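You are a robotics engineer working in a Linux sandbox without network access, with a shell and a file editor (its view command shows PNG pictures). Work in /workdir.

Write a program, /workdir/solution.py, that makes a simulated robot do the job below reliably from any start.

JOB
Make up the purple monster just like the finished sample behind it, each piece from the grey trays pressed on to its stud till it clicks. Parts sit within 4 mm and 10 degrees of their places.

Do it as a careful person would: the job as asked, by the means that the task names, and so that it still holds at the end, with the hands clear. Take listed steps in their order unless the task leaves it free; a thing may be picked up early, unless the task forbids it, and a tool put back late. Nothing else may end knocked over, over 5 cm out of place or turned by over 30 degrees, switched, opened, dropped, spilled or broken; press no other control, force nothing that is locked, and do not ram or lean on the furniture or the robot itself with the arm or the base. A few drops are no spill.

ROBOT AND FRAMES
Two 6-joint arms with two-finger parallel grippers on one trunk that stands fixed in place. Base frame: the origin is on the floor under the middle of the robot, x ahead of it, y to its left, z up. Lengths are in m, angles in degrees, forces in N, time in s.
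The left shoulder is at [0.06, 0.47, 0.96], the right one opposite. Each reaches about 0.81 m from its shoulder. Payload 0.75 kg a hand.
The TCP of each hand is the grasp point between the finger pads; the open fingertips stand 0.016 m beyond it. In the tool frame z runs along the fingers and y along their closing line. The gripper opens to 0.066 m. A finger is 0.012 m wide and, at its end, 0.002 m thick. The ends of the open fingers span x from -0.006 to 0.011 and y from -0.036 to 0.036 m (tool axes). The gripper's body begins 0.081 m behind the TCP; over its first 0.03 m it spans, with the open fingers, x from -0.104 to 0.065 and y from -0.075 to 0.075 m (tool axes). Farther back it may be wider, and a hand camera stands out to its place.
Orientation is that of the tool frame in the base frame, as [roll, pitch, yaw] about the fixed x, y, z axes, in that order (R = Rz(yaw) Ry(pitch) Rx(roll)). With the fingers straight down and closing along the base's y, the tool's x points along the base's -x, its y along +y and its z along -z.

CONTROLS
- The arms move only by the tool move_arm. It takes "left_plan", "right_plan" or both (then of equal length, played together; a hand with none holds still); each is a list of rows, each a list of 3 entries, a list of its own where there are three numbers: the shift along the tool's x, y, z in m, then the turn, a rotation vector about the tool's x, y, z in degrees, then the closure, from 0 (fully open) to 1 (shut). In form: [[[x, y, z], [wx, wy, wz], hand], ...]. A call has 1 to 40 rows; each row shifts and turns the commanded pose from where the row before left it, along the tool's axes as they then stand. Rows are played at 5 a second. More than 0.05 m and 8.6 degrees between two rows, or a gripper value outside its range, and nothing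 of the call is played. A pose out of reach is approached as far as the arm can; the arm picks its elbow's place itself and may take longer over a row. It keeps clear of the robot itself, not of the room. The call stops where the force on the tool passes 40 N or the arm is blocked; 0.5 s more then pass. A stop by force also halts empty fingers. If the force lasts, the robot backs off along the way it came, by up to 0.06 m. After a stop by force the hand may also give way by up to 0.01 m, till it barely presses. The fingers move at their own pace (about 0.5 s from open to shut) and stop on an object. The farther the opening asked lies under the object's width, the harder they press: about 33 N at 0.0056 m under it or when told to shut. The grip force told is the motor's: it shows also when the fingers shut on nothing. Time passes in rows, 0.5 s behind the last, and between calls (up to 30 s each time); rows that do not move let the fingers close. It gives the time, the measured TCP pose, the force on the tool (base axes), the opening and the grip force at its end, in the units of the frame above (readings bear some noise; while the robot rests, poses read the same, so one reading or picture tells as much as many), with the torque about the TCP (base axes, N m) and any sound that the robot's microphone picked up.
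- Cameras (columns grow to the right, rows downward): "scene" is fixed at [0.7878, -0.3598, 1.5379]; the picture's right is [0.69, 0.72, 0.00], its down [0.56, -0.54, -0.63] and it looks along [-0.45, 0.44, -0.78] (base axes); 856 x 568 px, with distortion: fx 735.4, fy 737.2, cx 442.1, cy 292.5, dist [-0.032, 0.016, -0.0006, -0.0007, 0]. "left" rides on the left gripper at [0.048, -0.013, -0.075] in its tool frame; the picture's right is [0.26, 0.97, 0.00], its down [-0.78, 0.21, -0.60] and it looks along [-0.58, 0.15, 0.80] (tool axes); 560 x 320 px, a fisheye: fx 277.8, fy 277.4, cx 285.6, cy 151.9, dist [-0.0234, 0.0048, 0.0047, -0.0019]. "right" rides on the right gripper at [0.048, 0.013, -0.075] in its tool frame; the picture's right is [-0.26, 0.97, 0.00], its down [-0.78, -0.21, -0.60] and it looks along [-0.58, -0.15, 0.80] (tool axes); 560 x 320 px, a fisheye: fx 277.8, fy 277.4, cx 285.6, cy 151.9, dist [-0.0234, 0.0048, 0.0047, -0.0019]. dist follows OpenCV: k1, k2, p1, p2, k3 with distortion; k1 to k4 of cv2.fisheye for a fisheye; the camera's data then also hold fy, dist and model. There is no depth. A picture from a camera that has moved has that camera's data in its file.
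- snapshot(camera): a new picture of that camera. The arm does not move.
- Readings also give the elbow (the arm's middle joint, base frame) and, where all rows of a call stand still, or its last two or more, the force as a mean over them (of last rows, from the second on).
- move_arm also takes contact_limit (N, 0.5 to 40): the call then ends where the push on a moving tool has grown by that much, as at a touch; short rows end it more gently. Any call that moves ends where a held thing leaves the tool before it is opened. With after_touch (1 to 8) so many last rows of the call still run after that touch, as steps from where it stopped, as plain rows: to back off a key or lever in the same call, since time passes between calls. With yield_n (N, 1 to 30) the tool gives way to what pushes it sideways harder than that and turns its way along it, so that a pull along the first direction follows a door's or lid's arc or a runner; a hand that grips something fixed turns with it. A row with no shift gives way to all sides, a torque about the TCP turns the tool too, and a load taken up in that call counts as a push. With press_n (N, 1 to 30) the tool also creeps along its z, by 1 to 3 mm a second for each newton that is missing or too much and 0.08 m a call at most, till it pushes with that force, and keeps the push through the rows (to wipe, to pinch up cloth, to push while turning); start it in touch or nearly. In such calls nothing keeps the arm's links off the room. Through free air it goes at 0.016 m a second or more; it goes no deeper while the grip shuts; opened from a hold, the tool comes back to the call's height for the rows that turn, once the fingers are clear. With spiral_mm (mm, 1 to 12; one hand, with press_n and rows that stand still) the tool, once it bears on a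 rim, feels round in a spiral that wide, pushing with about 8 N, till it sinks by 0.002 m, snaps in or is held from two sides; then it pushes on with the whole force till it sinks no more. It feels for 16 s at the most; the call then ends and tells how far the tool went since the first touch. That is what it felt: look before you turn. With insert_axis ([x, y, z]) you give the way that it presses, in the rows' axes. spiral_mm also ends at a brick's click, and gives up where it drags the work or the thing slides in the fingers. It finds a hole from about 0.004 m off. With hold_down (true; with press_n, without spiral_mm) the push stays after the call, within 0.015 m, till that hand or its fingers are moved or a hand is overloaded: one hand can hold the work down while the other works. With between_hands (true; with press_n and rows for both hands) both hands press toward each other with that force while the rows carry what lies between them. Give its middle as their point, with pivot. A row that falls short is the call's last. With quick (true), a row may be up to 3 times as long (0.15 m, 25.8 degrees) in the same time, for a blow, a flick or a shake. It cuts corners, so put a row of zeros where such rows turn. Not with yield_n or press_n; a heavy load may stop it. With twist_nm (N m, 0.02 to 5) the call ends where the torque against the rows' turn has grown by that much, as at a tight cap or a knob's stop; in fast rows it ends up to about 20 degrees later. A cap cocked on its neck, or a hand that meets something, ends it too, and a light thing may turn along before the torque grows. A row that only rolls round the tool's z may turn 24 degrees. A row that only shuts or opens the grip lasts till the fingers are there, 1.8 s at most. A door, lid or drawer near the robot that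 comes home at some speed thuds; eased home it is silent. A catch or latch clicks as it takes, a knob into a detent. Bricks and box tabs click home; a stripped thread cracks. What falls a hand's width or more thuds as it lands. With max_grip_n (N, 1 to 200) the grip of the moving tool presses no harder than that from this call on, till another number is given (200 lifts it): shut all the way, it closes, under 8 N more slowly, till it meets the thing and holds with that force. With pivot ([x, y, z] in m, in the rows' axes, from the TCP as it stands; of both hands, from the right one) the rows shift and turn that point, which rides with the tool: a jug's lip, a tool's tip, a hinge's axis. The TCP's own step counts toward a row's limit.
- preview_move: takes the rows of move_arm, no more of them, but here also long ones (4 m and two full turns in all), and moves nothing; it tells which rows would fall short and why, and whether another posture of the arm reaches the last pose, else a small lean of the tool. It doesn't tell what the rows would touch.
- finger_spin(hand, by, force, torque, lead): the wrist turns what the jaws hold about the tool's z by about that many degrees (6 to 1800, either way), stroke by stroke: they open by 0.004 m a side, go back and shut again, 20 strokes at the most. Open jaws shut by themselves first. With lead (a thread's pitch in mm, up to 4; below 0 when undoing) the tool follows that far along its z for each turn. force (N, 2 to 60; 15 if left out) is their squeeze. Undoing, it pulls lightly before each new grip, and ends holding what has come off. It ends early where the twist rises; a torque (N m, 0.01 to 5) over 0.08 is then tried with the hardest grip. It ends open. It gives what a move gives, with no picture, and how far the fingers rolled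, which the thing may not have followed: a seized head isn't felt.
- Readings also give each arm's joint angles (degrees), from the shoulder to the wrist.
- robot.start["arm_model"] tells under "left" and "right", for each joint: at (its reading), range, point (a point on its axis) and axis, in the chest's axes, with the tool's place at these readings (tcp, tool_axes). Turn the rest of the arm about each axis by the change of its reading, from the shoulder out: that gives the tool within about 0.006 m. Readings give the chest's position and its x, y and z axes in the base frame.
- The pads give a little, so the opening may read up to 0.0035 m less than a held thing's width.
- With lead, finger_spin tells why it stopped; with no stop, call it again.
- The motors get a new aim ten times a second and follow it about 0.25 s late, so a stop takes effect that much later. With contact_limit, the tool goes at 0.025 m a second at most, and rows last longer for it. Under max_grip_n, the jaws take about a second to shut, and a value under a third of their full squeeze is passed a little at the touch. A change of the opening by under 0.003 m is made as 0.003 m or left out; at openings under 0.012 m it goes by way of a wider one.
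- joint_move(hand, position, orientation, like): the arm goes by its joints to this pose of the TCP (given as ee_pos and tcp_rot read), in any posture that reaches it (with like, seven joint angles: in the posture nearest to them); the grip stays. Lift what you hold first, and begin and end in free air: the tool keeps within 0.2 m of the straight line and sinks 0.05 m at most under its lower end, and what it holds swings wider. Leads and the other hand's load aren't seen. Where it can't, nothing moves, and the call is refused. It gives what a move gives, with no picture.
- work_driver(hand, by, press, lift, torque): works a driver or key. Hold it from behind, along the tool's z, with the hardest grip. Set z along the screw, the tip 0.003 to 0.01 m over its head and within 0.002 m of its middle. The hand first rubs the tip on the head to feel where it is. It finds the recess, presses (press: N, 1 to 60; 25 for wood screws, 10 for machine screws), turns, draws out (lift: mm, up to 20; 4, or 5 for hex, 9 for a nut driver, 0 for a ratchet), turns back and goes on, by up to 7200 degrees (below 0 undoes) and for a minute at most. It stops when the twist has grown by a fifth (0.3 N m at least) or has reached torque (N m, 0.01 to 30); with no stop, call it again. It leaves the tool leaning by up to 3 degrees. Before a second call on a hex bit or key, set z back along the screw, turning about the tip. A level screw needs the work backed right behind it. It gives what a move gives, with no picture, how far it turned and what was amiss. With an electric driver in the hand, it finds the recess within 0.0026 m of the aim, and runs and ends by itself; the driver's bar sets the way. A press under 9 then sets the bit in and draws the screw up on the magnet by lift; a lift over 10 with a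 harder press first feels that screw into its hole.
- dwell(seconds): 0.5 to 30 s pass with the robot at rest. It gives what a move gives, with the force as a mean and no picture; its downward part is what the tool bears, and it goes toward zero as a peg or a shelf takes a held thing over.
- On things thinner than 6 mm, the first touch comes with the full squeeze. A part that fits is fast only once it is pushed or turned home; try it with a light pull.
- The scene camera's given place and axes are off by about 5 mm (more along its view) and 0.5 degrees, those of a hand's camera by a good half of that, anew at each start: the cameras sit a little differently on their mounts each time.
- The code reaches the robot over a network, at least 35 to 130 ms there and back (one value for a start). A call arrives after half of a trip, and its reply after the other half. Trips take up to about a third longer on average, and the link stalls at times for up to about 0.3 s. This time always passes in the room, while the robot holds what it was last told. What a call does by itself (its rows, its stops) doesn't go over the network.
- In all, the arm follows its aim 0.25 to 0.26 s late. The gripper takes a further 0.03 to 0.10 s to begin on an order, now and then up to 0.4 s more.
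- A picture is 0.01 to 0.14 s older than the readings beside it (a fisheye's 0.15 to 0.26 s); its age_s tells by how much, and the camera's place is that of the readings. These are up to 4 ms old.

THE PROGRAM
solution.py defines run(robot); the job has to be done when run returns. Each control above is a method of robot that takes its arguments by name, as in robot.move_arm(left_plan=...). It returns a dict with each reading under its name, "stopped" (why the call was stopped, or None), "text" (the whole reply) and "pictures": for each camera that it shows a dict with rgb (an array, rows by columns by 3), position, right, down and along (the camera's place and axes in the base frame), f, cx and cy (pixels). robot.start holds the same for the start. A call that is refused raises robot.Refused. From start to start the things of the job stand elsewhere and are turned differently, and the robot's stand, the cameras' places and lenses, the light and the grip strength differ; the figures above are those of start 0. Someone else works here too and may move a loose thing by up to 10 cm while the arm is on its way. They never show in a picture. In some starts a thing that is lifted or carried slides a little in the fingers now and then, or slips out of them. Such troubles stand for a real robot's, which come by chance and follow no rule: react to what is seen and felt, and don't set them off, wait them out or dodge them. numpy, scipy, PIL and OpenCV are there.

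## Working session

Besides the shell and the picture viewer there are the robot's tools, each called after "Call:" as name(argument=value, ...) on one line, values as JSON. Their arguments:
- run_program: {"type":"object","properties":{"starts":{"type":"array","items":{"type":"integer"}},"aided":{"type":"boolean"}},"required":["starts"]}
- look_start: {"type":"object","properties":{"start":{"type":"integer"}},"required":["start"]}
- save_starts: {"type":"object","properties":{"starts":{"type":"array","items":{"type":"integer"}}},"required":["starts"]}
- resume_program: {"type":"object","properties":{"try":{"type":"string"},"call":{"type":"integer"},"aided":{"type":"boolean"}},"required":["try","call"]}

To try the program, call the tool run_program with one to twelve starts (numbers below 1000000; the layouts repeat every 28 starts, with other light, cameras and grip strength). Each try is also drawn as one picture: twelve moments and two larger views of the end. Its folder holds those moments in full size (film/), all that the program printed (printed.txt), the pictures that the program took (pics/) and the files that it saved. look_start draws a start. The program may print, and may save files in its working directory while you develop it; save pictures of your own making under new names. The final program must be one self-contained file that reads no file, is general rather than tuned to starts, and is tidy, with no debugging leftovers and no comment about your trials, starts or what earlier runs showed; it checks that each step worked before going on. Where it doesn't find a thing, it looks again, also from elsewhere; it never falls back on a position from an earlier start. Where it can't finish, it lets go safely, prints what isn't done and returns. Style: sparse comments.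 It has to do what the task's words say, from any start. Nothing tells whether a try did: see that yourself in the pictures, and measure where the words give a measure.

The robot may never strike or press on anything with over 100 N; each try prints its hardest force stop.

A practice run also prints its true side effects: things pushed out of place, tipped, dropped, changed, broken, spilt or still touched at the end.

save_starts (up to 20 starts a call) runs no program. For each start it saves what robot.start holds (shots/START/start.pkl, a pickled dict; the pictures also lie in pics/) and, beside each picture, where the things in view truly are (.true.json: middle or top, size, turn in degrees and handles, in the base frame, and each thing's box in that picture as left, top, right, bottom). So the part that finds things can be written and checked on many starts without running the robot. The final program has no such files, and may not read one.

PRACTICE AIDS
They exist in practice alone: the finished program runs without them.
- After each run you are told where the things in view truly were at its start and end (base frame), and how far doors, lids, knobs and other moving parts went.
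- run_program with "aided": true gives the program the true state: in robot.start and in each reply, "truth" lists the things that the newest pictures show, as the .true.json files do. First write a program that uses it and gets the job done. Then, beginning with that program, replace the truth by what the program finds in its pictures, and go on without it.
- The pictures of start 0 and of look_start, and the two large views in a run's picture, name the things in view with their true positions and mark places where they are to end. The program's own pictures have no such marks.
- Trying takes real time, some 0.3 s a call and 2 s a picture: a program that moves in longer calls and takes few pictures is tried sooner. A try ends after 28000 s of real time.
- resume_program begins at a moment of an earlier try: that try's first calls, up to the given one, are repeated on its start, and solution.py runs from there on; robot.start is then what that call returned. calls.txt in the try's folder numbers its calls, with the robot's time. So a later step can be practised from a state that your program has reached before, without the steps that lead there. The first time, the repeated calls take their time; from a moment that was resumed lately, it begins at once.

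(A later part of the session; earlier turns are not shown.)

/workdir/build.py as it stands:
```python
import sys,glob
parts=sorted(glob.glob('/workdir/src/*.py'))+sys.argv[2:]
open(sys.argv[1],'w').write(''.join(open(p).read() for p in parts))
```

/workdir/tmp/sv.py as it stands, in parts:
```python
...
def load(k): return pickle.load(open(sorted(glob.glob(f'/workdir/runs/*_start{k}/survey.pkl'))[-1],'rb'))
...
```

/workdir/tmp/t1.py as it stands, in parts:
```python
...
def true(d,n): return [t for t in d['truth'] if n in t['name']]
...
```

```bash
cd /workdir && cat src/f_sight.py; cat tmp/t1.py tmp/sv.py dev/dbg.py
```

```text
# ---------------------------------------------------------------- sight

class Sight:
    """Sets the belief by one picture. Parts are (frame, solid, place of the solid in the frame)."""

    def __init__(self, view, camera, parts):
        self.view, self.camera, self.parts = view, camera, parts
        self.belief = camera.belief
        self.support = {}

    def places(self):
        lens = inverse(self.camera.world)
        frames = {frame: lens @ frame.world for frame in {part[0] for part in self.parts}}
        self.placed = [frames[frame] @ place for frame, _, place in self.parts]
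        self.centres = np.array([apply(T, part[1].centre) for part, T in zip(self.parts, self.placed)])
        self.radii = np.array([part[1].radius for part in self.parts])
        return self.placed

    def in_sight(self, index):
        """The stretches of a part's outline that the picture should show."""
        (frame, solid, _), T, centre = self.parts[index], self.placed[index], self.centres[index]
        reach = solid.radius / norm(centre) * self.view.focus[0]
        if not solid.faces(-unit(centre) @ T[:3, :3]) or not self.view.within(self.view.project(centre), -reach):
            return np.zeros((0, 3)), np.zeros((0, 2)), np.zeros((0, 2))
        X, U, N = self.view.outline(solid, T)
        Y = apply(T, X)
        ok = self.view.within(U) & (Y[:, 2] > 0.3 * norm(Y))
        if solid.colours == ('dark',):
            ok &= X[:, 2] > -22 * MM
        gaps = norm(np.cross(unit(centre), self.centres)) - solid.radius * norm(self.centres) / norm(centre)
        for k in np.flatnonzero(gaps < self.radii + 0.005):
            owner, other, _ = self.parts[k]
            if k != index and ok.any() and other.colours != ('grey',):
                back = inverse(self.placed[k])
                soft = other is CUSHION or (owner is frame and other.facing is None)
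                blends = other.colours == ('dark',) or other.colours == solid.colours
                ok[ok] = ~other.hides(back[:3, 3], apply(back, Y[ok]), -1.5 * MM if soft else 1 * MM, blends)
        return X[ok], U[ok], N[ok]

    def information(self, frame, X, M, noise, N=None, softness=1e3):
        """The information in points X of a frame that lie on the planes M through the lens."""
        lens, lens_moves = self.linear(self.camera)
        T, moves = self.linear(frame)
        X, M = apply(T, X), M @ lens[:3, :3].T
        scale = self.view.focus[0] / norm(X - lens[:3, 3])
        r = ((X - lens[:3, 3]) * M).sum(1) * scale
        A = np.c_[np.cross(X, M), M] * scale[:, None]
        weight = 1 / (1 + (r / softness) ** 2) / noise ** 2
        if N is not None:
            # An outline may as a whole look a little swollen or shifted.
            weight *= min(1, 60 / len(r))
            A = np.c_[A, 0.6 * noise * N, np.full(len(r), 1.2 * noise)]
        H, g = A.T @ (A * weight[:, None]), A.T @ (weight * r)
        if N is not None:
            K = H[:6, 6:] @ np.linalg.inv(H[6:, 6:] + np.eye(3))
            H, g = H[:6, :6] - K @ H[6:, :6], g[:6] - K @ g[6:]
        J = moves - lens_moves
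        return J.T @ H @ J, J.T @ g, r

    def linear(self, frame):
        if frame not in self.linears:
            self.linears[frame] = frame.linear()
        return self.linears[frame]

    def capture(self, thing):
        """Finds a thing near where it should be; returns how well it shows there, or None if it is out of sight."""
        self.places()
        self.linears = {}
        index = [k for k, (frame, solid, _) in enumerate(self.parts) if frame is thing and solid.facing is None][:2]
        outlines = [(self.parts[k][1], *self.in_sight(k)) for k in index]
        count = sum(len(U) for _, _, U, _ in outlines)
        size = outlines[0][0].radius / norm(self.centres[index[0]]) * self.view.focus[0]
        if count < np.clip(0.7 * size, 9, 50):
            return None
        middle = np.concatenate([X for _, X, _, _ in outlines]).mean(0)
        at = self.view.project(apply(self.placed[index[0]], middle))
        (lens, lens_moves), (world, moves) = self.linear(self.camera), self.linear(thing)
        M = self.view.planes(np.array([at, at]), np.eye(2)) @ lens[:3, :3].T
        point = apply(world, middle)
        A = np.c_[np.cross(point, M), M] @ (moves - lens_moves) * self.view.focus[0] / norm(point - lens[:3, 3])
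        depth = np.clip(0.15 * size, 2, 10)
        S = A @ self.belief.P @ A.T + (1 + 0.3 * depth) ** 2 * np.eye(2)
        span = np.minimum(3.5 * np.sqrt(np.diag(S)) + 2 * depth, 110)
        shifts = np.stack(np.meshgrid(*[np.linspace(-s, s, 2 * int(min(s, 24)) + 1) for s in span]), -1).reshape(-1, 2)
        few = slice(None, None, 1 + count // 70)
        score = sum(self.view.match(solid.colours, U[few], N[few], shifts, depth) * len(U) / count
                    for solid, _, U, N in outlines if len(U))
        surprise = np.einsum('ij,jk,ik->i', shifts, np.linalg.inv(S), shifts)
        best = np.argmax(score - 0.05 * np.log1p(surprise))
        if score[best] > SEEN and (surprise[best] > 8 or np.trace(S) > 30):
            if surprise[best] > 8:
                thing.doubt(6, 8)

            def measure(_):
                self.linears = {}
                return self.information(thing, np.array([middle, middle]), M, 1 + 0.3 * depth)[:2]

            M = self.view.planes(np.array([at, at]) + shifts[best], np.eye(2))
            self.belief.fit(measure, 2)
        return score[best]

    def refine(self, frames):
        """Fits the outlines of these frames; support then holds for each solid how many points were due and fit."""
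        reaches, found = (8, 8, 5, 5, 3, 3), []

        def measure(k):
            if k % 2 == 0:
                self.places()
                found.clear()
                for index, (frame, solid, place) in enumerate(self.parts):
                    if frame in frames and solid.colours:
                        X, U, N = self.in_sight(index)
                        if len(X) >= 4:
                            reach = reaches[k] if solid.facing is None else min(reaches[k], 4)
                            E, ok = self.view.edges(solid.colours, U, N, reach)
                            found.append((frame, solid, apply(place, X[ok]), E[ok], N[ok], len(X)))
            H, g = np.zeros_like(self.belief.P), np.zeros(len(self.belief.P))
            self.support, self.linears = {}, {}
            for frame, solid, X, E, N, due in found:
                self.support[frame, solid] = due, 0
                if len(X) >= max(4, 0.25 * due):
                    dH, dg, r = self.information(frame, X, self.view.planes(E, N), solid.noise, N,
                                                 solid.noise * reaches[k] / 2)
                    H, g = H + dH, g + dg
                    self.support[frame, solid] = due, (np.abs(r) < 1 + solid.noise).sum()
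            return H, g

        self.belief.fit(measure, len(reaches))
        self.found = found

    def ground(self, thing, centre, reach):
        """A level grid of points, their pixels and whether they are in plain sight."""
        offsets = np.arange(-int(reach / thing.cell), int(reach / thing.cell) + 1) * thing.cell
        X = centre + np.stack(np.meshgrid(offsets, offsets, [0]), -1)[:, :, 0]
        Y = apply(inverse(self.camera.world), X)
        U = self.view.project(Y)
        plain = self.view.within(U, 2) & (Y[..., 2] > 0.4 * norm(Y))
        coarse, ok = Y[::2, ::2], plain[::2, ::2].copy()
        for (frame, solid, _), T in zip(self.parts, self.places()):
            if frame is not thing and solid.facing is None and solid is not CUSHION and ok.any():
                if solid.colours != ('grey',) or isinstance(thing, Tray):
                    back = inverse(T)
                    ok[ok] = ~solid.hides(back[:3, 3], apply(back, coarse[ok]), 1.5 * MM, True)
        return X, U, plain & np.kron(ok, np.ones((2, 2), bool))[:len(X), :len(X)]

    def locate(self, thing, centre, reach, allowed=None):
        """Searches a level square for a thing in any of its postures; gives a score and the place of its anchor."""
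        extent = 1.5 * max(norm(solid.centre - thing.anchor) + solid.radius for solid in thing.pattern)
        X, U, plain = self.ground(thing, centre, reach + extent)
        toward = unit(self.camera.world[:3, 3] - centre)
        half = int(extent / thing.cell)
        maps = {}
        for colours in {solid.colours for solid in thing.pattern}:
            m = sample(self.view.mask(*colours), U)
            if colours[0] in ('white', 'black'):
                width = int((0.04 if colours[0] == 'white' else 0.014) / thing.cell)
                m = np.minimum(cv2.morphologyEx(m, cv2.MORPH_TOPHAT, np.ones((width, width), np.uint8)), 1.2)
            maps[colours] = np.where(plain, m, 0.3).astype(np.float32)
        barred = 9.0 * (np.abs(X - centre).max(-1) > reach) + (0 if allowed is None else allowed(X))
        best = -9, None, None
        for R in thing.postures:
            score, kernels = -barred, {}
            seen = [solid for solid in thing.pattern if solid.faces(toward @ R)]
            marks = sum(solid.facing is not None for solid in seen)
            for solid in seen:
                P = (solid.points - thing.anchor) @ R.T
                flat = (P - toward * P[:, 2:] / max(toward[2], 0.3))[:, :2] / thing.cell + half
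                inner = np.zeros((2 * half + 1,) * 2, np.uint8)
                cv2.fillConvexPoly(inner, cv2.convexHull((flat * 16).astype(np.int32)), 1, shift=4)
                band = 2 * int(np.clip(0.25 * np.sqrt(inner.sum() / np.pi), 2, 4)) + 1
                outer = cv2.dilate(inner, cv2.getStructuringElement(cv2.MORPH_ELLIPSE, (band, band))) - inner
                weight = 1 / (len(seen) - marks) if solid.facing is None else thing.mark_weight / marks
                kernel = weight * (inner / max(inner.sum(), 1) - outer / max(outer.sum(), 1))
                kernels[solid.colours] = kernels.get(solid.colours, 0) + kernel
                score = score - 0.15 * weight * (solid.facing is not None)
            for colours, kernel in kernels.items():
                score = score + cv2.filter2D(maps[colours], -1, kernel.astype(np.float32))
            if score.max() > best[0]:
                best = score.max(), R, X.reshape(-1, 3)[score.argmax()]
        return best
from lib import *
from sv import load,mont
import sys
class Fake:
    def __init__(s,d): s.start=d['start']
def setup(k):
    d=load(k); B=Belief(); r=Fake(d); arms={s:Arm(r,B,s) for s in ('left','right')}
    return d,B,arms
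def sight(a,view,things): return Sight(view,a.camera,[(f,s,pose()) for f in things if f.known for s in f.solids]+a.parts())
def observe(a,view,things):
    S=sight(a,view,things); S.refine([a]); seen={}
    for t in things:
        if t.known and norm(t.middle-a.camera.world[:3,3])<.55: seen[t]=S.capture(t)
    S.refine([a]+[t for t,v in seen.items() if v is not None and v>SEEN]); S.seen=seen; return S
def find(a,view,t,things,centre,reach,ground=TABLE_Z,allowed=None):
    S=sight(a,view,things); c=np.r_[centre[:2],ground+t.height(t.postures[0])]
    s1,R,p=S.locate(t,c,reach,allowed)
    if p is None: return 0,0
    s2,R,p=S.locate(t,p,6*t.cell,allowed)
    if s2>t.enough: t.found_at(pose(R,p-R@t.anchor)); observe(a,view,[t])
    return s1,s2
def true(d,n): return [t for t in d['truth'] if n in t['name']]
if __name__=='__main__':
  ims=[]
  for k in map(int,sys.argv[1:]):
    d,B,arms=setup(k); body=Body(B); sm=Sample(B); trays=[Tray(B),Tray(B)]; P=[Piece(B,n) for n in DESIGN]; things=[body,sm]+trays+P
    for tag,side,r,p in d['shots']:
        a=arms[side]; a.take(r); v=View(p); t0=time.time(); note=''
        if tag=='R0': continue
        if tag=='L0': note+=' body %.2f %.2f'%find(a,v,body,things,[.45,.2],.35)
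        S=observe(a,v,things)
        if tag=='L0': note+=' sample %.2f %.2f'%find(a,v,sm,things,body.middle+[.2,0,0],.2)
        if tag in('limb','face'):
            tr=trays[tag=='face']; note+=' tray %.2f %.2f'%find(a,v,tr,things,body.middle+[-.05,.3 if tag=='limb' else -.3,0],.2)
            if tr.known:
                for t in P:
                    if (t.kind in('leg','arm','horn'))==(tag=='limb'): note+=' %s %.2f %.2f'%((t.name[:9],)+find(a,v,t,things,tr.middle,.14,TRAY_Z,lambda X:9.*(tr.beyond(X)>0)))
        if note: S=observe(a,v,things); print(k,tag,note,'%.1fs'%(time.time()-t0))
        miss=[(t.name,round(float(s),2)) for t,s in S.seen.items() if s is not None and s<.55]
        if miss: print('  ',k,tag,'weak',miss)
        ims.append(draw(S,scale=1)); cv2.putText(ims[-1],f'{k} {side} {tag}',(30,312),0,.6,(0,255,255),2)
    tb=true(d,'body')[0]; off=body.world[:2,3]-tb['centre'][:2]; print(' body err',off/MM,wrap(heading(body.world[:3,0])-tb['yaw']*DEG)/DEG,'pieces',np.array([min(norm(t.middle[:2]-off-np.array(x['centre'][:2])) for x in true(d,t.kind if t.kind not in CUFFS else t.name)) if t.known else -1e-3 for t in P]).round(4)/MM)
    for x in true(d,'finished')[:1]: print(' sample',sm.world[:2,3],heading(sm.world[:3,0])/DEG,x['centre'],x['yaw'])
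  mont(ims[:12],3)
import sys,pickle,glob,cv2,numpy as np
def load(k): return pickle.load(open(sorted(glob.glob(f'/workdir/runs/*_start{k}/survey.pkl'))[-1],'rb'))
def mont(ims,cols,name='/workdir/tmp/z.png'):
    while len(ims)%cols: ims.append(ims[0]*0)
    cv2.imwrite(name,np.vstack([np.hstack(ims[i:i+cols]) for i in range(0,len(ims),cols)]))
if __name__=='__main__':
    ims=[]
    for k in sys.argv[2:]:
        for tag,side,r,p in load(k)['shots']:
            if sys.argv[1] in ('all',tag):
                im=p['rgb'][::-1,::-1,::-1].copy(); cv2.putText(im,f'{k} {side} {tag}',(30,312),0,.6,(0,255,255),2); ims.append(im)
    mont(ims,3)

# ---- development helpers
import pickle, time
np.set_printoptions(precision=2, suppress=True, linewidth=200)
def draw(sight, name=None, scale=1.5):
    v = sight.view
    im = cv2.resize((v.rgb[:, :, ::-1] * 255).astype(np.uint8), None, fx=scale, fy=scale)
    sight.places()
    pt = lambda u: tuple(((u + .5) * scale - .5).round().astype(int).tolist())
    for k, (f, s, _) in enumerate(sight.parts):
        if s.colours:
            for u in sight.in_sight(k)[1]: cv2.circle(im, pt(u), 0, (0, 0, 255), -1)
    for f in getattr(sight, 'found', []):
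        for u in f[3]: cv2.circle(im, pt(u), 0, (0, 255, 0), -1)
    im = im[::-1, ::-1].copy() if v.fisheye else im
    if name: cv2.imwrite(name, im, [cv2.IMWRITE_JPEG_QUALITY, 92])
    return im
```

```bash
cd /workdir && cat src/a_geometry.py
```

```text
"""Builds the purple monster from the pieces in the grey trays."""
import cv2
import numpy as np
from scipy.spatial import ConvexHull
from scipy.spatial.transform import Rotation

MM = 1e-3
DEG = np.pi / 180
EX, EY, EZ = np.eye(3)
DOWN = np.diag([-1.0, 1.0, -1.0])
TABLE_Z = 0.75
TRAY_Z = 0.754


# ---------------------------------------------------------------- geometry

def norm(v):
    return np.linalg.norm(v, axis=-1)


def unit(v):
    return v / (norm(v)[..., None] + 1e-12)


def turn(vector):
    return cv2.Rodrigues(np.asarray(vector, float))[0]


def turn_of(R):
    return Rotation.from_matrix(R[:3, :3]).as_rotvec()


def pose(R=np.eye(3), p=(0, 0, 0)):
    T = np.eye(4)
    T[:3, :3], T[:3, 3] = R, p
    return T


def inverse(T):
    return pose(T[:3, :3].T, -T[:3, :3].T @ T[:3, 3])


def apply(T, X):
    return np.asarray(X) @ T[:3, :3].T + T[:3, 3]


def shifted(T, offset):
    return pose(T[:3, :3], T[:3, 3] + offset)


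def adjoint(T):
    A = np.zeros((6, 6))
    A[:3, :3] = A[3:, 3:] = T[:3, :3]
    A[3:, :3] = np.cross(T[:3, 3], T[:3, :3].T).T
    return A


def axes_along(z):
    """A rotation whose z axis is z and whose y axis is level."""
    y = unit(np.cross(EZ, z)) if abs(z[2]) < 0.999 else EY
    x = unit(np.cross(y, z))
    return np.c_[x, np.cross(z, x), z]


def lean(direction, tilt):
    """The hand with its fingers tilted from straight down toward a direction, which its camera looks along too."""
    return turn(EZ * direction) @ turn(-EY * tilt) @ DOWN


def heading(v):
    return np.arctan2(v[1], v[0])


def level(angle):
    return np.array([np.cos(angle), np.sin(angle), 0])


def wrap(angle):
    return (angle + np.pi) % (2 * np.pi) - np.pi


def between(A, B, share):
    R = turn(turn_of(B[:3, :3] @ A[:3, :3].T) * share) @ A[:3, :3]
    return pose(R, A[:3, 3] + (B[:3, 3] - A[:3, 3]) * share)


def apart(A, B):
    return norm(A[:3, 3] - B[:3, 3]), norm(turn_of(A[:3, :3].T @ B[:3, :3]))


def revolve(profile, n):
    """Points of a body turned about z; the profile lists (z, radius) in mm."""
    z, r = np.array(profile, float).T * MM
    a = np.arange(n) * 2 * np.pi / n
    return np.c_[np.outer(r, np.cos(a)).ravel(), np.outer(r, np.sin(a)).ravel(), np.repeat(z, n)]


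def corners(xs, ys, zs):
    return np.array([(x, y, z) for x in xs for y in ys for z in zs]) * MM


class Solid:
    """A convex part, in the frame of its owner; one with a facing is a small mark, seen only from that side."""

    def __init__(self, points, colours=(), rough=None, noise=0.5, facing=None):
        self.points, self.colours, self.noise, self.facing = points, tuple(colours), noise, facing
        self.planes = np.unique(ConvexHull(points if rough is None else rough).equations.round(6), axis=0)
        self.centre = (points.min(0) + points.max(0)) / 2
        self.radius = norm(points - self.centre).max()

    def hides(self, eye, X, margin, beyond=False):
        """Which of the sight lines from eye to the points X pass through this part."""
        hidden = np.zeros(len(X), bool)
        near = norm(np.cross(unit(X - eye), self.centre - eye)) < self.radius + margin
        if near.any():
            slope = (X[near] - eye) @ self.planes[:, :3].T + 1e-12
            t = (margin - self.planes[:, :3] @ eye - self.planes[:, 3]) / slope
            enter = np.where(slope < 0, t, 0).max(1)
            hidden[near] = enter < np.minimum(np.where(slope > 0, t, 9).min(1), 9 if beyond else 1)
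        return hidden

    def faces(self, toward):
        return self.facing is None or toward @ self.facing > (-0.1 if self.colours == ('black',) else 0.25)

    def outside(self, X):
        return (X @ self.planes[:, :3].T + self.planes[:, 3]).max(-1)


# ---------------------------------------------------------------- shapes

# Outlines of the pieces in mm, from the socket to the far end.
PROFILES = {
    'leg': [(.3, 7.9), (.4, 10.6), (2.3, 12.6), (5, 13.3), (48, 13.2), (51.7, 13.5), (55, 12.2), (57.8, 9.8),
            (59.5, 6.6), (60.3, 3.3), (60.7, .3)],
    'arm': [(.3, 5.9), (.5, 8), (1.9, 9.6), (4, 10.3), (47, 10.6), (49.7, 10), (52.1, 8.8), (54.1, 7.1),
            (55.3, 4.8), (56, 2.4), (56.5, .3)],
    'horn': [(0, 6), (1.1, 8.2), (4, 9.9), (8, 10.5), (16, 10.3), (24.2, 8.7), (32.1, 5.5), (38.8, 1.9), (40.9, .4)],
    'ear': [(.2, 5.9), (1, 8.2), (3, 11), (7.8, 12.4), (13, 12.6), (16.5, 11.8), (19.7, 10.4), (22.4, 8.4),
            (24.3, 5.7), (25.4, 2.9), (26, .3)],
    'big eye': [(.3, 5.7), (2.5, 8.5), (5.2, 10.8), (8.5, 12.7), (12.3, 13), (15.8, 11.6), (18.7, 9.4),
                (21.3, 6.9), (23, 3.6), (23.5, .3)],
    'small eye': [(.3, 5.3), (4.7, 7.7), (6.9, 9.3), (9.7, 10.1), (12.5, 9.9), (15.1, 8.9), (17.2, 7.1),
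                  (19, 5.1), (20.1, 2.7), (20.5, .3)],
    'nose': [(.4, 5.1), (3.4, 7.6), (5.5, 8.5), (7.9, 8.8), (10.3, 8.5), (12.5, 7.7), (14.5, 6.4), (15.8, 4.4),
             (16.7, 2.3), (17, .3)],
    'button': [(0, 8.5), (1.5, 9.5), (10.5, 9.8), (12, 8.5)],
}

CUFFS = {'leg': 43, 'arm': 40}
PUPILS = {'big eye': (22, 3.6), 'small eye': (19.6, 3.4)}
RING = (-0.3, 6.7)

# The sample: each piece's kind and colours, and its stud on the body (mm; y toward the head, z up).
DESIGN = {
    'yellow-handed arm': ('arm', ('purple', 'yellow'), (-58.7, -16.9, 20.7), -EX),
    'red-handed arm': ('arm', ('purple', 'red'), (58.7, -16.9, 20.7), EX),
    'red-footed leg': ('leg', ('teal', 'red'), (-25, -71.8, 20.7), -EY),
    'yellow-footed leg': ('leg', ('teal', 'yellow'), (25, -71.8, 20.7), -EY),
    'first horn': ('horn', ('yellow',), (-25.1, 71.8, 20.7), EY),
    'second horn': ('horn', ('yellow',), (25.1, 71.8, 20.7), EY),
    'first ear': ('ear', ('green',), (-58.7, 35.5, 20.7), -EX),
    'second ear': ('ear', ('green',), (58.7, 35.5, 20.7), EX),
    'blue button': ('button', ('blue',), (-19.05, -42.6, 45), EZ),
    'orange button': ('button', ('orange',), (19.05, -42.6, 45), EZ),
    'nose': ('nose', ('pink',), (0, 5.6, 45), EZ),
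    'big eye': ('big eye', ('white',), (0, 40.8, 45), EZ),
    'first small eye': ('small eye', ('white',), (-34.1, 29.6, 44.6), EZ),
    'second small eye': ('small eye', ('white',), (34.1, 29.6, 44.6), EZ),
}
PIN_LENGTH = 7.2 * MM


def stud_pose(name):
    return pose(axes_along(DESIGN[name][3]), np.array(DESIGN[name][2]) * MM)


def cushion(around, rings):
    def power(x, e):
        return np.sign(x) * np.abs(x) ** e

    def spread(a, e):
        return np.arctan2(power(np.sin(a), e), power(np.cos(a), e))

    u, w = np.meshgrid(spread(np.arange(around) * 2 * np.pi / around, 2.2),
                       spread(np.linspace(-1.55, 1.55, rings), 1.4))
    ring = power(np.cos(w.ravel()), 0.48)
    return np.c_[57.26 * ring * power(np.cos(u.ravel()), 0.17), 71.53 * ring * power(np.sin(u.ravel()), 0.17),
                 20.69 + 22.16 * power(np.sin(w.ravel()), 0.48)] * MM


def turned(profile, colours, T=np.eye(4), **options):
    return Solid(apply(T, revolve(profile, 32)), colours, apply(T, revolve(profile, 10)), **options)


def stud_solids(name):
    T = stud_pose(name)
    return [turned(profile, ['not purple'], T, noise=0.4, facing=T[:3, 2])
            for profile in ([(-1.2, 6.7), (0, 6.4)], [(0, 2.77), (5.9, 2.77), (7.2, 1.57)])]


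def piece_solids(kind, colours, T=np.eye(4)):
    profile = PROFILES[kind]
    if kind in CUFFS:
        cuff = [(CUFFS[kind], np.interp(CUFFS[kind], *np.array(profile).T))]
        return [turned([p for p in profile if p < cuff[0]] + cuff, colours[:1], T),
                turned(cuff + [p for p in profile if p > cuff[0]], colours[1:], T, noise=0.7)]
    return [turned(profile, colours, T, noise=0.8 if kind in PUPILS else 0.5)]


def piece_marks(kind):
    marks = [turned([(RING[0], RING[1]), (RING[0] + 0.6, RING[1])], ['white'], noise=0.6, facing=-EZ)]
    if kind in PUPILS:
        z, r = PUPILS[kind]
        marks.append(turned([(z + r * np.sin(a), r * np.cos(a)) for a in np.linspace(-0.6, 1.5, 7)], ['black'], facing=EZ))
    return marks


def finger_solids(side):
    """One finger with its carriage, measured from the middle of its pad's face."""
    blade = np.r_[corners((-2, 7.85), (.1, 2.4), [16.9]), corners((-23.7, 20.7), (6, 27.8), [-45])]
    carriage = corners((-28, 22), (4, 50), (-42, -85))
    return [Solid(blade * [1, side, 1], ['dark'], noise=0.4), Solid(carriage * [1, side, 1])]


def tray_solid():
    bend = [np.sign(level(a)) * [118, 78, 0] + 12 * level(a) for a in (np.arange(24) + 0.5) * 15 * DEG]
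    return Solid(np.r_[np.array(bend) + 10 * EZ, np.array(bend) * [0.985, 0.98, 1]] * MM, ['grey'], noise=2.0)


CUSHION = Solid(cushion(64, 21), ['purple'], cushion(24, 9), noise=1.0)
FINGERS = {side: finger_solids(side) for side in (-1, 1)}
HOUSING = [Solid(corners((-30, 30), (-75, 75), (-78, -135))),
           Solid(np.r_[corners((-104, 65), (-40, 40), [-72]), corners((-150, 65), (-40, 40), (-110, -170))]),
           Solid(corners((-45, 45), (-45, 45), (-130, -260)))]
```

```bash
cd /workdir && cat dev/exp.py dev/e8.py dev/e9.py; ls shots/0 shots/0/pics; python - <<'E'
import json
d=json.load(open('shots/0/pics/'+sorted(__import__('os').listdir('shots/0/pics'))[-1])) if False else None
import glob
f=glob.glob('shots/0/**/*scene.true.json',recursive=True)[0]
t=json.load(open(f))
for x in (t if isinstance(t,list) else t.get('things',t)): print(x)
E
```

```text
class Lab:
    def __init__(s, robot):
        s.robot = robot; s.B = Belief(); s.L = Arm(robot, s.B, 'left'); s.R = Arm(robot, s.B, 'right')
        s.th = from_truth(s.B, robot.start['truth']); s.n = 0; s.body = s.th['body']
        for k in list(s.th):
            if 'horn' in k: del s.th[k]
        for a in (s.L, s.R): observe(a, View(robot.start['pictures'][a.side]), s.th, fingers=True, limit=.5)
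        s.log = []
        for a in (s.L, s.R):
            a.jump(a.q)
            def play(aims, *p, a=a, f=a.play, **k):
                q0 = a.q; ok = f(aims, *p, **k); s.log.append((a.side, len(aims), q0, a.aim, a.q, a.chain.weight(a.q), a.force, k, a.reply[a.side + '_ft_torque'])); return ok
            a.play = play
    def save(s): pickle.dump(s.log, open('moves.pkl', 'wb'))
    def look(s, a, tag='', fingers=False, only=None):
        T0 = a.world; b0 = s.body.world
        S = observe(a, a.look(), s.th if only is None else only, s.R if a is s.L else s.L, fingers); d = inverse(T0) @ a.world; e = inverse(b0) @ s.body.world
        draw(S, 'v%02d_%s.png' % (s.n, tag)); print('look', s.n, tag, 'tool', d[:3, 3] / MM, turn_of(d) / DEG, 'body', e[:2, 3] / MM, '%.2f' % (turn_of(e)[2] / DEG)); s.n += 1
        return S
    def calibrate(s):
        s.R.move(pose(DOWN, [0.25, -0.33, 1.02]))
        b = s.body.world[:3, 3]
        for yaw, d, z in ((0, (-.05, 0), .93), (-50, (-.02, .02), .88), (40, (-.03, -.03), .9)):
            s.L.move(pose(turn(EZ * yaw * DEG) @ DOWN, [b[0] + d[0], b[1] + d[1], z]), still=2); s.look(s.L, 'cal', True)
    def pick(s, name, hold, a=None):
        a = a or s.L; t = s.th[name]; G = lambda: hold(t.world)
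        w = 2 * max(r for _, r in PROFILES[t.kind]) * MM
        a.move(shifted(a.world, EZ * max(0, .87 - a.world[2, 3])), shifted(G(), EZ * .07), grip=1 - (w + .014) / FULL_WIDTH, still=2); s.look(a, 'over', True)
        a.move(shifted(G(), EZ * .025), still=2); s.look(a, 'near', True)
        a.move(shifted(G(), EZ * .006), step=.01); a.arrive(G(), -EZ, tolerance=1.5 * MM)
        a.play([], grip=1, still=3); print('grip', a.width, a.reply[a.side + '_grasp_force'])
        t.hang_on(a); t.loosen(spread(3, np.array([.5, 2, .5]))); t.tie(np.array([[0, 0, 0], [0, 0, .02]]), [EY, EY], 0, .15 * MM, a)
        print('in hand', t.T[:3, 3] / MM, t.T[:3, 2])
        a.move(shifted(a.world, EZ * .05), still=2); s.look(a, 'held'); print('in hand', t.T[:3, 3] / MM, t.T[:3, 2])
    def rel(s, name, stud=None):
        D = inverse(s.body.world @ stud_pose(stud or name)) @ s.th[name].world
        return '%s %s' % (D[:3, 3] / MM, D[:2, 2] / DEG)
    def goal(s, name, R, gap, stud=None, off=(0, 0)):
        S = s.body.world @ stud_pose(stud or name); t = s.th[name]
        z = R @ t.T[:3, 2]; w = np.cross(z, S[:3, 2]); R = turn(w) @ R
        return pose(R, apply(S, [off[0], off[1], gap]) - R @ t.T[:3, 3])
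    def say(s, a, name, tag, stud=None):
        r = a.reply; txt = [r.get('heard', '')]
        print(tag, s.rel(name, stud), 'F', a.force, 'c-q', (a.aim - a.q) / DEG, 'w', a.width, (r['stopped'] or '')[:90], ' '.join(txt)[:200])

def lean(direction, tilt):
    return turn(EZ * direction) @ turn(-EY * tilt * DEG) @ DOWN
def lying(T, at):
    a = T[:3, 2]; return pose(turn(EZ * heading(a)) @ DOWN, apply(T, [0, 0, at]) + EZ * (TRAY_Z + .0162 + .0025 - T[2, 3]))
def drag(s, target, yaw):
    L, body = s.L, s.body; spin = wrap(yaw * DEG - heading(body.world[:3, 0]))
    pin = lambda: apply(body.world @ stud_pose('nose'), [0, 0, .0015 + .0162])
    R = turn(EZ * (-30 * DEG - spin / 2)) @ DOWN
    L.move(shifted(L.world, EZ * .02), pose(R, pin() + EZ * .03), grip=.7, still=2); s.look(L, 'pin', True)
    L.move(pose(R, pin() + EZ * .006), step=.01); L.arrive(pose(R, pin()), -EZ, tolerance=1 * MM)
    L.play([], grip=1, still=3); print('grip', L.width, L.reply['left_grasp_force'], L.force)
    body.hang_on(L); z = L.world[2, 3]
    L.move(pose(turn(EZ * spin) @ R, [target[0], target[1], z + .001]), step=.015, still=2)
    W = body.world; body.put(pose(turn(EZ * heading(W[:3, 0])), [W[0, 3], W[1, 3], TABLE_Z]), spread(np.array([0, 0, 8]), np.array([3, 3, 0])))
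    L.play([], grip=.7, still=2); L.move(shifted(L.world, EZ * .07), still=2); s.look(L, 'dragged'); print('body', body.world[:3, 3], heading(body.world[:3, 0]) / DEG)
def insert(s, name, stud, R, a=None):
    L = a or s.L; t = s.th[name]; d = -(s.body.world @ stud_pose(stud))[:3, 2]
    L.move(s.goal(name, R, .014, stud), step=.01); s.look(L, 'hover')
    L.arrive(s.goal(name, R, .009, stud), d, t.T[:3, 3]); s.say(L, name, 'close', stud); s.look(L, 'close'); s.say(L, name, 'close', stud)
    c0 = L.aim; rate = L.rates(L.q, d); give = L.give(d, t.T[:3, 3])
    for g, f in ((3, 0), (1, 3), (0, 6), (0, 9), (0, 12), (0, 15), (0, 18), (0, 21)):
        c = c0 + rate * (9 - g) * MM + give * f
        L.creep([(L.aim + c) / 2, c]); s.say(L, name, 'g%d f%d' % (g, f), stud)
        if L.clicked or L.reply['stopped']: break
    s.body.loosen(spread(np.array([0, 0, 2]), np.array([2, 2, 0]))); t.loosen(spread(2, 1)); L.wobble.loosen(spread(.5, 1)); s.look(L, 'pushed'); s.say(L, name, 'pushed', stud)
    L.play([L.q + L.lead(L.q, 0)], still=1); s.say(L, name, 'relaxed', stud); L.play([], grip=1 - (L.width + .01) / FULL_WIDTH, still=3); t.hang_on(s.body); t.loosen(spread(2, 1)); L.wobble.loosen(spread(.5, 1))
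    L.move(shifted(L.world, EZ * .04), still=2); s.look(L, 'left'); s.say(L, name, 'left', stud)
def run(robot):
    s = Lab(robot); L, Rr = s.L, s.R; s.calibrate(); body = s.body
    try:
      drag(s, (.30, .19), 90)
      T = pose(turn(EZ * -.5) @ DOWN, [.33, .34, TABLE_Z + .0165]); L.move(shifted(T, EZ * .08), shifted(T, EZ * .008), grip=1); L.arrive(shifted(T, EZ * .001), -EZ)
      c0 = L.aim + L.rates(L.q, -EZ) * .002; tip = np.array([0, 0, .016]); r = unit((T[:3, 3] - L.shoulder) * [1, 1, 0]); tg = np.cross(EZ, r); K = []
      for F in [(0, 0, z) for z in (5, 10, 15, 20)] + [(x, 0, 20) for x in (4, 8, 0, -4, -8, 0)] + [(0, y, 20) for y in (4, 8, 0, -4, -8, 0)] + [(0, 0, 10)]:
          L.creep([c0 + L.give(F[0] * r + F[1] * tg - F[2] * EZ, tip)]); L.play([], still=5); J = L.chain.jacobian(L.q)[1]
          tau = J.T @ np.r_[L.reply['left_ft_torque'], L.force]; K.append(((L.aim - L.q) / DEG, tau))
          print(F, np.array([r, tg, EZ]) @ L.force, (L.world - T)[:3, 3] / MM, K[-1][0], tau)
      L.move(shifted(T, EZ * .1))
      def hold(h):
          c = apply(body.world, [-.03, 0, .0428]); Rh = lean(heading(c - Rr.shoulder), 45)
          return pose(Rh, c + EZ * h - Rh @ [-.002, 0, .0162])
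      Rr.move(shifted(hold(.1), -.08 * unit(hold(0)[:3, 3] - Rr.shoulder)), grip=.75, still=2); s.look(Rr, 'far', True)
      Rr.move(hold(.04), still=2); s.look(Rr, 'hold', True)
      Rr.move(hold(.012), grip=1, step=.01); Rr.arrive(hold(.004), -EZ); c0 = Rr.aim + Rr.rates(Rr.q, -EZ) * .005
      for f in (5, 10, 15, 20): Rr.creep([c0 + Rr.give(-f * EZ, tip)]); print('hold', f, (Rr.world - hold(0))[:3, 3] / MM, Rr.force, (Rr.aim - Rr.q) / DEG)
      body.loosen(spread(np.array([0, 0, 2]), np.array([2, 2, 0])))
      for name, stud, at in (('red-handed arm', 'red-handed arm', .022), ('yellow-footed leg', 'second ear', .022)):
          s.pick(name, lambda T: lying(T, at)); S = body.world @ stud_pose(stud); R = turn(EZ * heading(S[:3, 2])) @ DOWN
          L.move(shifted(L.world, EZ * .02), shifted(s.goal(name, R, .025, stud), EZ * .05), shifted(s.goal(name, R, .02, stud), EZ * .02), still=2); s.look(L, 'above')
          insert(s, name, stud, R); Rr.take(L.reply); print('hold', (Rr.world - hold(0))[:3, 3] / MM, Rr.force, body.world[:3, 3], heading(body.world[:3, 0]) / DEG)
    finally: s.save()
def lean(direction, tilt):
    return turn(EZ * direction) @ turn(-EY * tilt * DEG) @ DOWN
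def run(robot):
    B = Belief(); L = Arm(robot, B, 'left'); R = Arm(robot, B, 'right'); shots = []; truth = {}
    def learn(r):
        for t in r.get('truth', []): truth[t['name'], round(t['centre'][1], 2)] = t
    def centre(n): 
        c = [t['centre'] for k, t in truth.items() if n in k[0]]
        return np.array(c) if c else None
    def shot(a, tag, T):
        q, miss = a.solve(T)
        if miss > 1e-3: print('miss', tag, miss); return
        a.move(T, still=2); r = robot.snapshot(camera=a.side); learn(r); shots.append((tag, a.side, {k: v for k, v in a.reply.items() if k not in ('pictures', 'text')}, r['pictures'][a.side]))
    def view(a, P, D, yaw, tilt=None):
        for t in range(0, 61, 10) if tilt is None else [tilt]:
            Rv = lean(heading(P - a.shoulder), t) @ turn(-EZ * (yaw * DEG - heading(P - a.shoulder))) if yaw is not None else lean(heading(P - a.shoulder), t)
            T = pose(Rv, P - Rv @ (np.array([.048, 0, -.075]) + D * np.array([-.37, 0, .93])))
            if a.solve(T)[1] < 1e-4 and a.solve(T)[0][2] > 25 * DEG: break
        return T
    learn(robot.start); L.jump(L.q); R.jump(R.q); b = centre('body')[0]
    shot(R, 'R0', pose(DOWN, [.27, -.2, 1.10]))
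    shot(L, 'L0', pose(DOWN, [.28, .22, 1.10]))
    shot(L, 'cal', view(L, b, .3, -45)); shot(L, 'cal', view(L, b, .24, 0)); shot(L, 'cal', view(L, b, .3, 40))
    shot(L, 'limb', pose(DOWN, [min(b[0] - .12, .36), .52, 1.08]))
    h = centre('horn')
    if h is not None:
        shot(L, 'horn', pose(turn(-EZ * np.pi / 2) @ DOWN, h[np.argmax(h[:, 1])] + EZ * .09)); L.move(shifted(L.world, [-.08, 0, .05]))
    L.move(pose(DOWN, [.25, .5, 1.05]))
    shot(R, 'cal', view(R, b, .3, None, 40)); shot(R, 'cal', view(R, b, .22, None, 50))
    f = centre('monster nose')[0] - [.04, -.03, 0]
    shot(R, 'face', view(R, f, .36, 0))
    e = centre('monster ear'); e = e[np.argmin(e[:, 1])]
    for t in (0, 15, 30, 40):
        T = pose(lean(0, t), e - lean(0, t)[:, 2] * .08)
        if R.solve(T)[1] < 1e-4: shot(R, 'ear', T); break
    e = centre('big eye')[0]; shot(R, 'eye', pose(lean(heading(e - R.shoulder), 10), e + EZ * .09 - EX * .03))
    pickle.dump(dict(start=robot.start, shots=shots, truth=list(truth.values())), open('survey.pkl', 'wb'))
shots/0:
pics
start.pkl

shots/0/pics:
000_left.json
000_left.png
000_left.true.json
000_right.json
000_right.png
000_right.true.json
000_scene.json
000_scene.png
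000_scene.true.json
{'name': 'monster body', 'centre': [0.533, 0.247, 0.771], 'size': [0.115, 0.14, 0.042], 'yaw': 7.0, 'tilt': 0, 'foot_top_z': [0.75, 0.792], 'box': [579, 247, 702, 357]}
{'name': 'monster big eye', 'centre': [0.491, -0.193, 0.766], 'size': [0.025, 0.025, 0.025], 'yaw': -88.0, 'tilt': 0, 'foot_top_z': [0.754, 0.779], 'box': [360, 487, 384, 511]}
{'name': 'monster nose', 'centre': [0.489, -0.138, 0.762], 'size': [0.017, 0.017, 0.017], 'yaw': -88.0, 'tilt': 0, 'foot_top_z': [0.754, 0.771], 'box': [399, 459, 415, 476]}
{'name': 'monster small eye', 'centre': [0.405, -0.026, 0.765], 'size': [0.019, 0.019, 0.023], 'yaw': -88.0, 'tilt': 0, 'foot_top_z': [0.754, 0.777], 'box': [420, 357, 436, 374]}
{'name': 'monster belly button', 'centre': [0.407, -0.081, 0.76], 'size': [0.019, 0.019, 0.012], 'yaw': -88.0, 'tilt': 0, 'foot_top_z': [0.754, 0.766], 'box': [389, 385, 405, 404]}
{'name': 'monster horn', 'centre': [0.533, 0.548, 0.765], 'size': [0.021, 0.021, 0.041], 'yaw': 86.0, 'tilt': 90, 'foot_top_z': [0.754, 0.775], 'box': [749, 183, 771, 202]}
{'name': 'monster ear', 'centre': [0.485, -0.023, 0.766], 'size': [0.023, 0.023, 0.026], 'yaw': -88.0, 'tilt': 90, 'foot_top_z': [0.754, 0.777], 'box': [462, 390, 486, 414]}
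{'name': 'monster yellow-handed arm', 'centre': [0.451, 0.414, 0.764], 'size': [0.02, 0.02, 0.057], 'yaw': -90.0, 'tilt': 90, 'foot_top_z': [0.754, 0.774], 'box': [644, 197, 681, 224]}
{'name': 'monster red-footed leg', 'centre': [0.454, 0.579, 0.767], 'size': [0.026, 0.026, 0.061], 'yaw': -90.0, 'tilt': 90, 'foot_top_z': [0.754, 0.78], 'box': [705, 143, 744, 173]}
{'name': 'monster small eye', 'centre': [0.409, -0.136, 0.765], 'size': [0.019, 0.019, 0.023], 'yaw': -88.0, 'tilt': 0, 'foot_top_z': [0.754, 0.777], 'box': [356, 412, 372, 430]}
{'name': 'monster belly button', 'centre': [0.411, -0.191, 0.76], 'size': [0.019, 0.019, 0.012], 'yaw': -88.0, 'tilt': 0, 'foot_top_z': [0.754, 0.766], 'box': [320, 443, 339, 462]}
{'name': 'monster horn', 'centre': [0.533, 0.453, 0.765], 'size': [0.021, 0.021, 0.041], 'yaw': 86.0, 'tilt': 90, 'foot_top_z': [0.754, 0.775], 'box': [714, 213, 737, 233]}
{'name': 'monster ear', 'centre': [0.487, -0.083, 0.766], 'size': [0.023, 0.023, 0.026], 'yaw': -88.0, 'tilt': 90, 'foot_top_z': [0.754, 0.777], 'box': [427, 421, 452, 446]}
{'name': 'monster red-handed arm', 'centre': [0.452, 0.524, 0.764], 'size': [0.02, 0.02, 0.057], 'yaw': -90.0, 'tilt': 90, 'foot_top_z': [0.754, 0.774], 'box': [686, 162, 721, 188]}
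{'name': 'monster yellow-footed leg', 'centre': [0.453, 0.469, 0.767], 'size': [0.026, 0.026, 0.061], 'yaw': -90.0, 'tilt': 90, 'foot_top_z': [0.754, 0.78], 'box': [664, 176, 705, 208]}
{'name': 'face tray', 'centre': [0.448, -0.11, 0.755], 'size': [0.26, 0.18, 0.01], 'yaw': -88.0, 'tilt': 0, 'foot_top_z': [0.75, 0.76], 'box': [273, 329, 526, 558]}
```

View /workdir/start0/pics/000_scene.png

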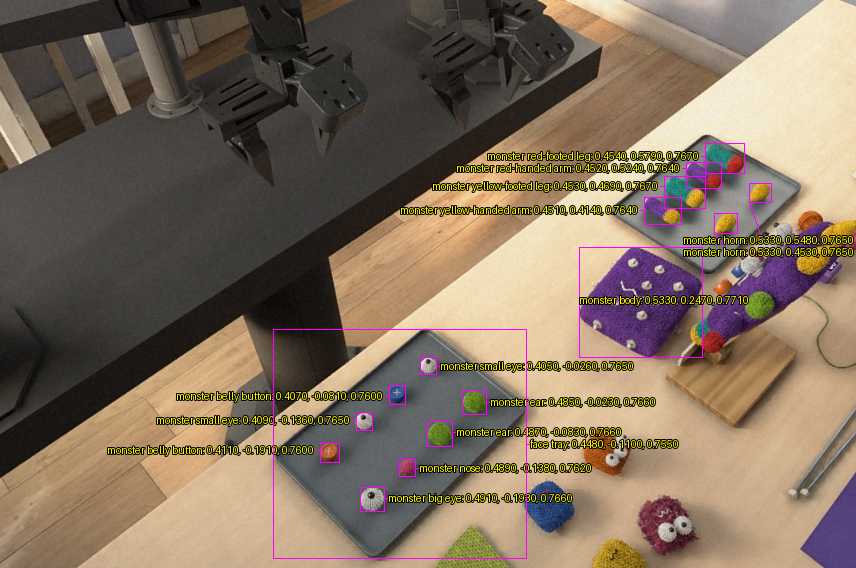

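```bash
cd /workdir && python build.py tmp/lib.py dev/dbg.py && cd tmp && python sv.py L0 0 1 2 3 4 5 6 7 8 && python - <<'E'
from sv import *
for k in range(10):
    d=load(k)
    for t in d['truth']:
        if 'finished' in t['name'] or 'body' in t['name'] or 'stand' in t['name'] or 'sample' in t['name']: print(k,t['name'],t['centre'],t['size'],t['yaw'],t['tilt'],t.get('foot_top_z'))
E
```

```text
0 monster body [0.533, 0.247, 0.771] [0.115, 0.14, 0.042] 7.0 0 [0.75, 0.792]
0 finished sample [0.67, 0.256, 0.887] [0.233, 0.108, 0.274] -90.0 0 [0.75, 1.024]
1 monster body [0.502, 0.247, 0.771] [0.115, 0.14, 0.042] 84.0 0 [0.75, 0.792]
1 finished sample [0.723, 0.262, 0.887] [0.233, 0.108, 0.274] -87.0 0 [0.75, 1.024]
2 monster body [0.407, 0.205, 0.771] [0.115, 0.14, 0.042] -41.0 0 [0.75, 0.792]
2 finished sample [0.573, 0.217, 0.887] [0.233, 0.108, 0.274] -94.0 0 [0.75, 1.024]
3 monster body [0.381, 0.173, 0.771] [0.115, 0.14, 0.042] 61.0 0 [0.75, 0.792]
3 finished sample [0.557, 0.208, 0.887] [0.233, 0.108, 0.274] -91.0 0 [0.75, 1.024]
4 monster body [0.446, 0.205, 0.771] [0.115, 0.14, 0.042] -171.0 0 [0.75, 0.792]
4 finished sample [0.63, 0.169, 0.887] [0.233, 0.108, 0.274] -90.0 0 [0.75, 1.024]
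5 monster body [0.533, 0.153, 0.771] [0.115, 0.14, 0.042] -152.0 0 [0.75, 0.792]
5 finished sample [0.746, 0.158, 0.887] [0.233, 0.108, 0.274] -92.0 0 [0.75, 1.024]
6 monster body [0.502, 0.246, 0.771] [0.115, 0.14, 0.042] -14.0 0 [0.75, 0.792]
6 finished sample [0.661, 0.219, 0.887] [0.233, 0.108, 0.274] -88.0 0 [0.75, 1.024]
7 monster body [0.552, 0.253, 0.771] [0.115, 0.14, 0.042] -21.0 0 [0.75, 0.792]
7 finished sample [0.707, 0.262, 0.887] [0.233, 0.108, 0.274] -87.0 0 [0.75, 1.024]
8 monster body [0.485, 0.264, 0.771] [0.115, 0.14, 0.042] -161.0 0 [0.75, 0.792]
8 finished sample [0.661, 0.22, 0.887] [0.233, 0.108, 0.274] -75.0 0 [0.75, 1.024]
9 monster body [0.5, 0.193, 0.771] [0.115, 0.14, 0.042] 86.0 0 [0.75, 0.792]
9 finished sample [0.73, 0.173, 0.887] [0.233, 0.108, 0.274] -94.0 0 [0.75, 1.024]
```

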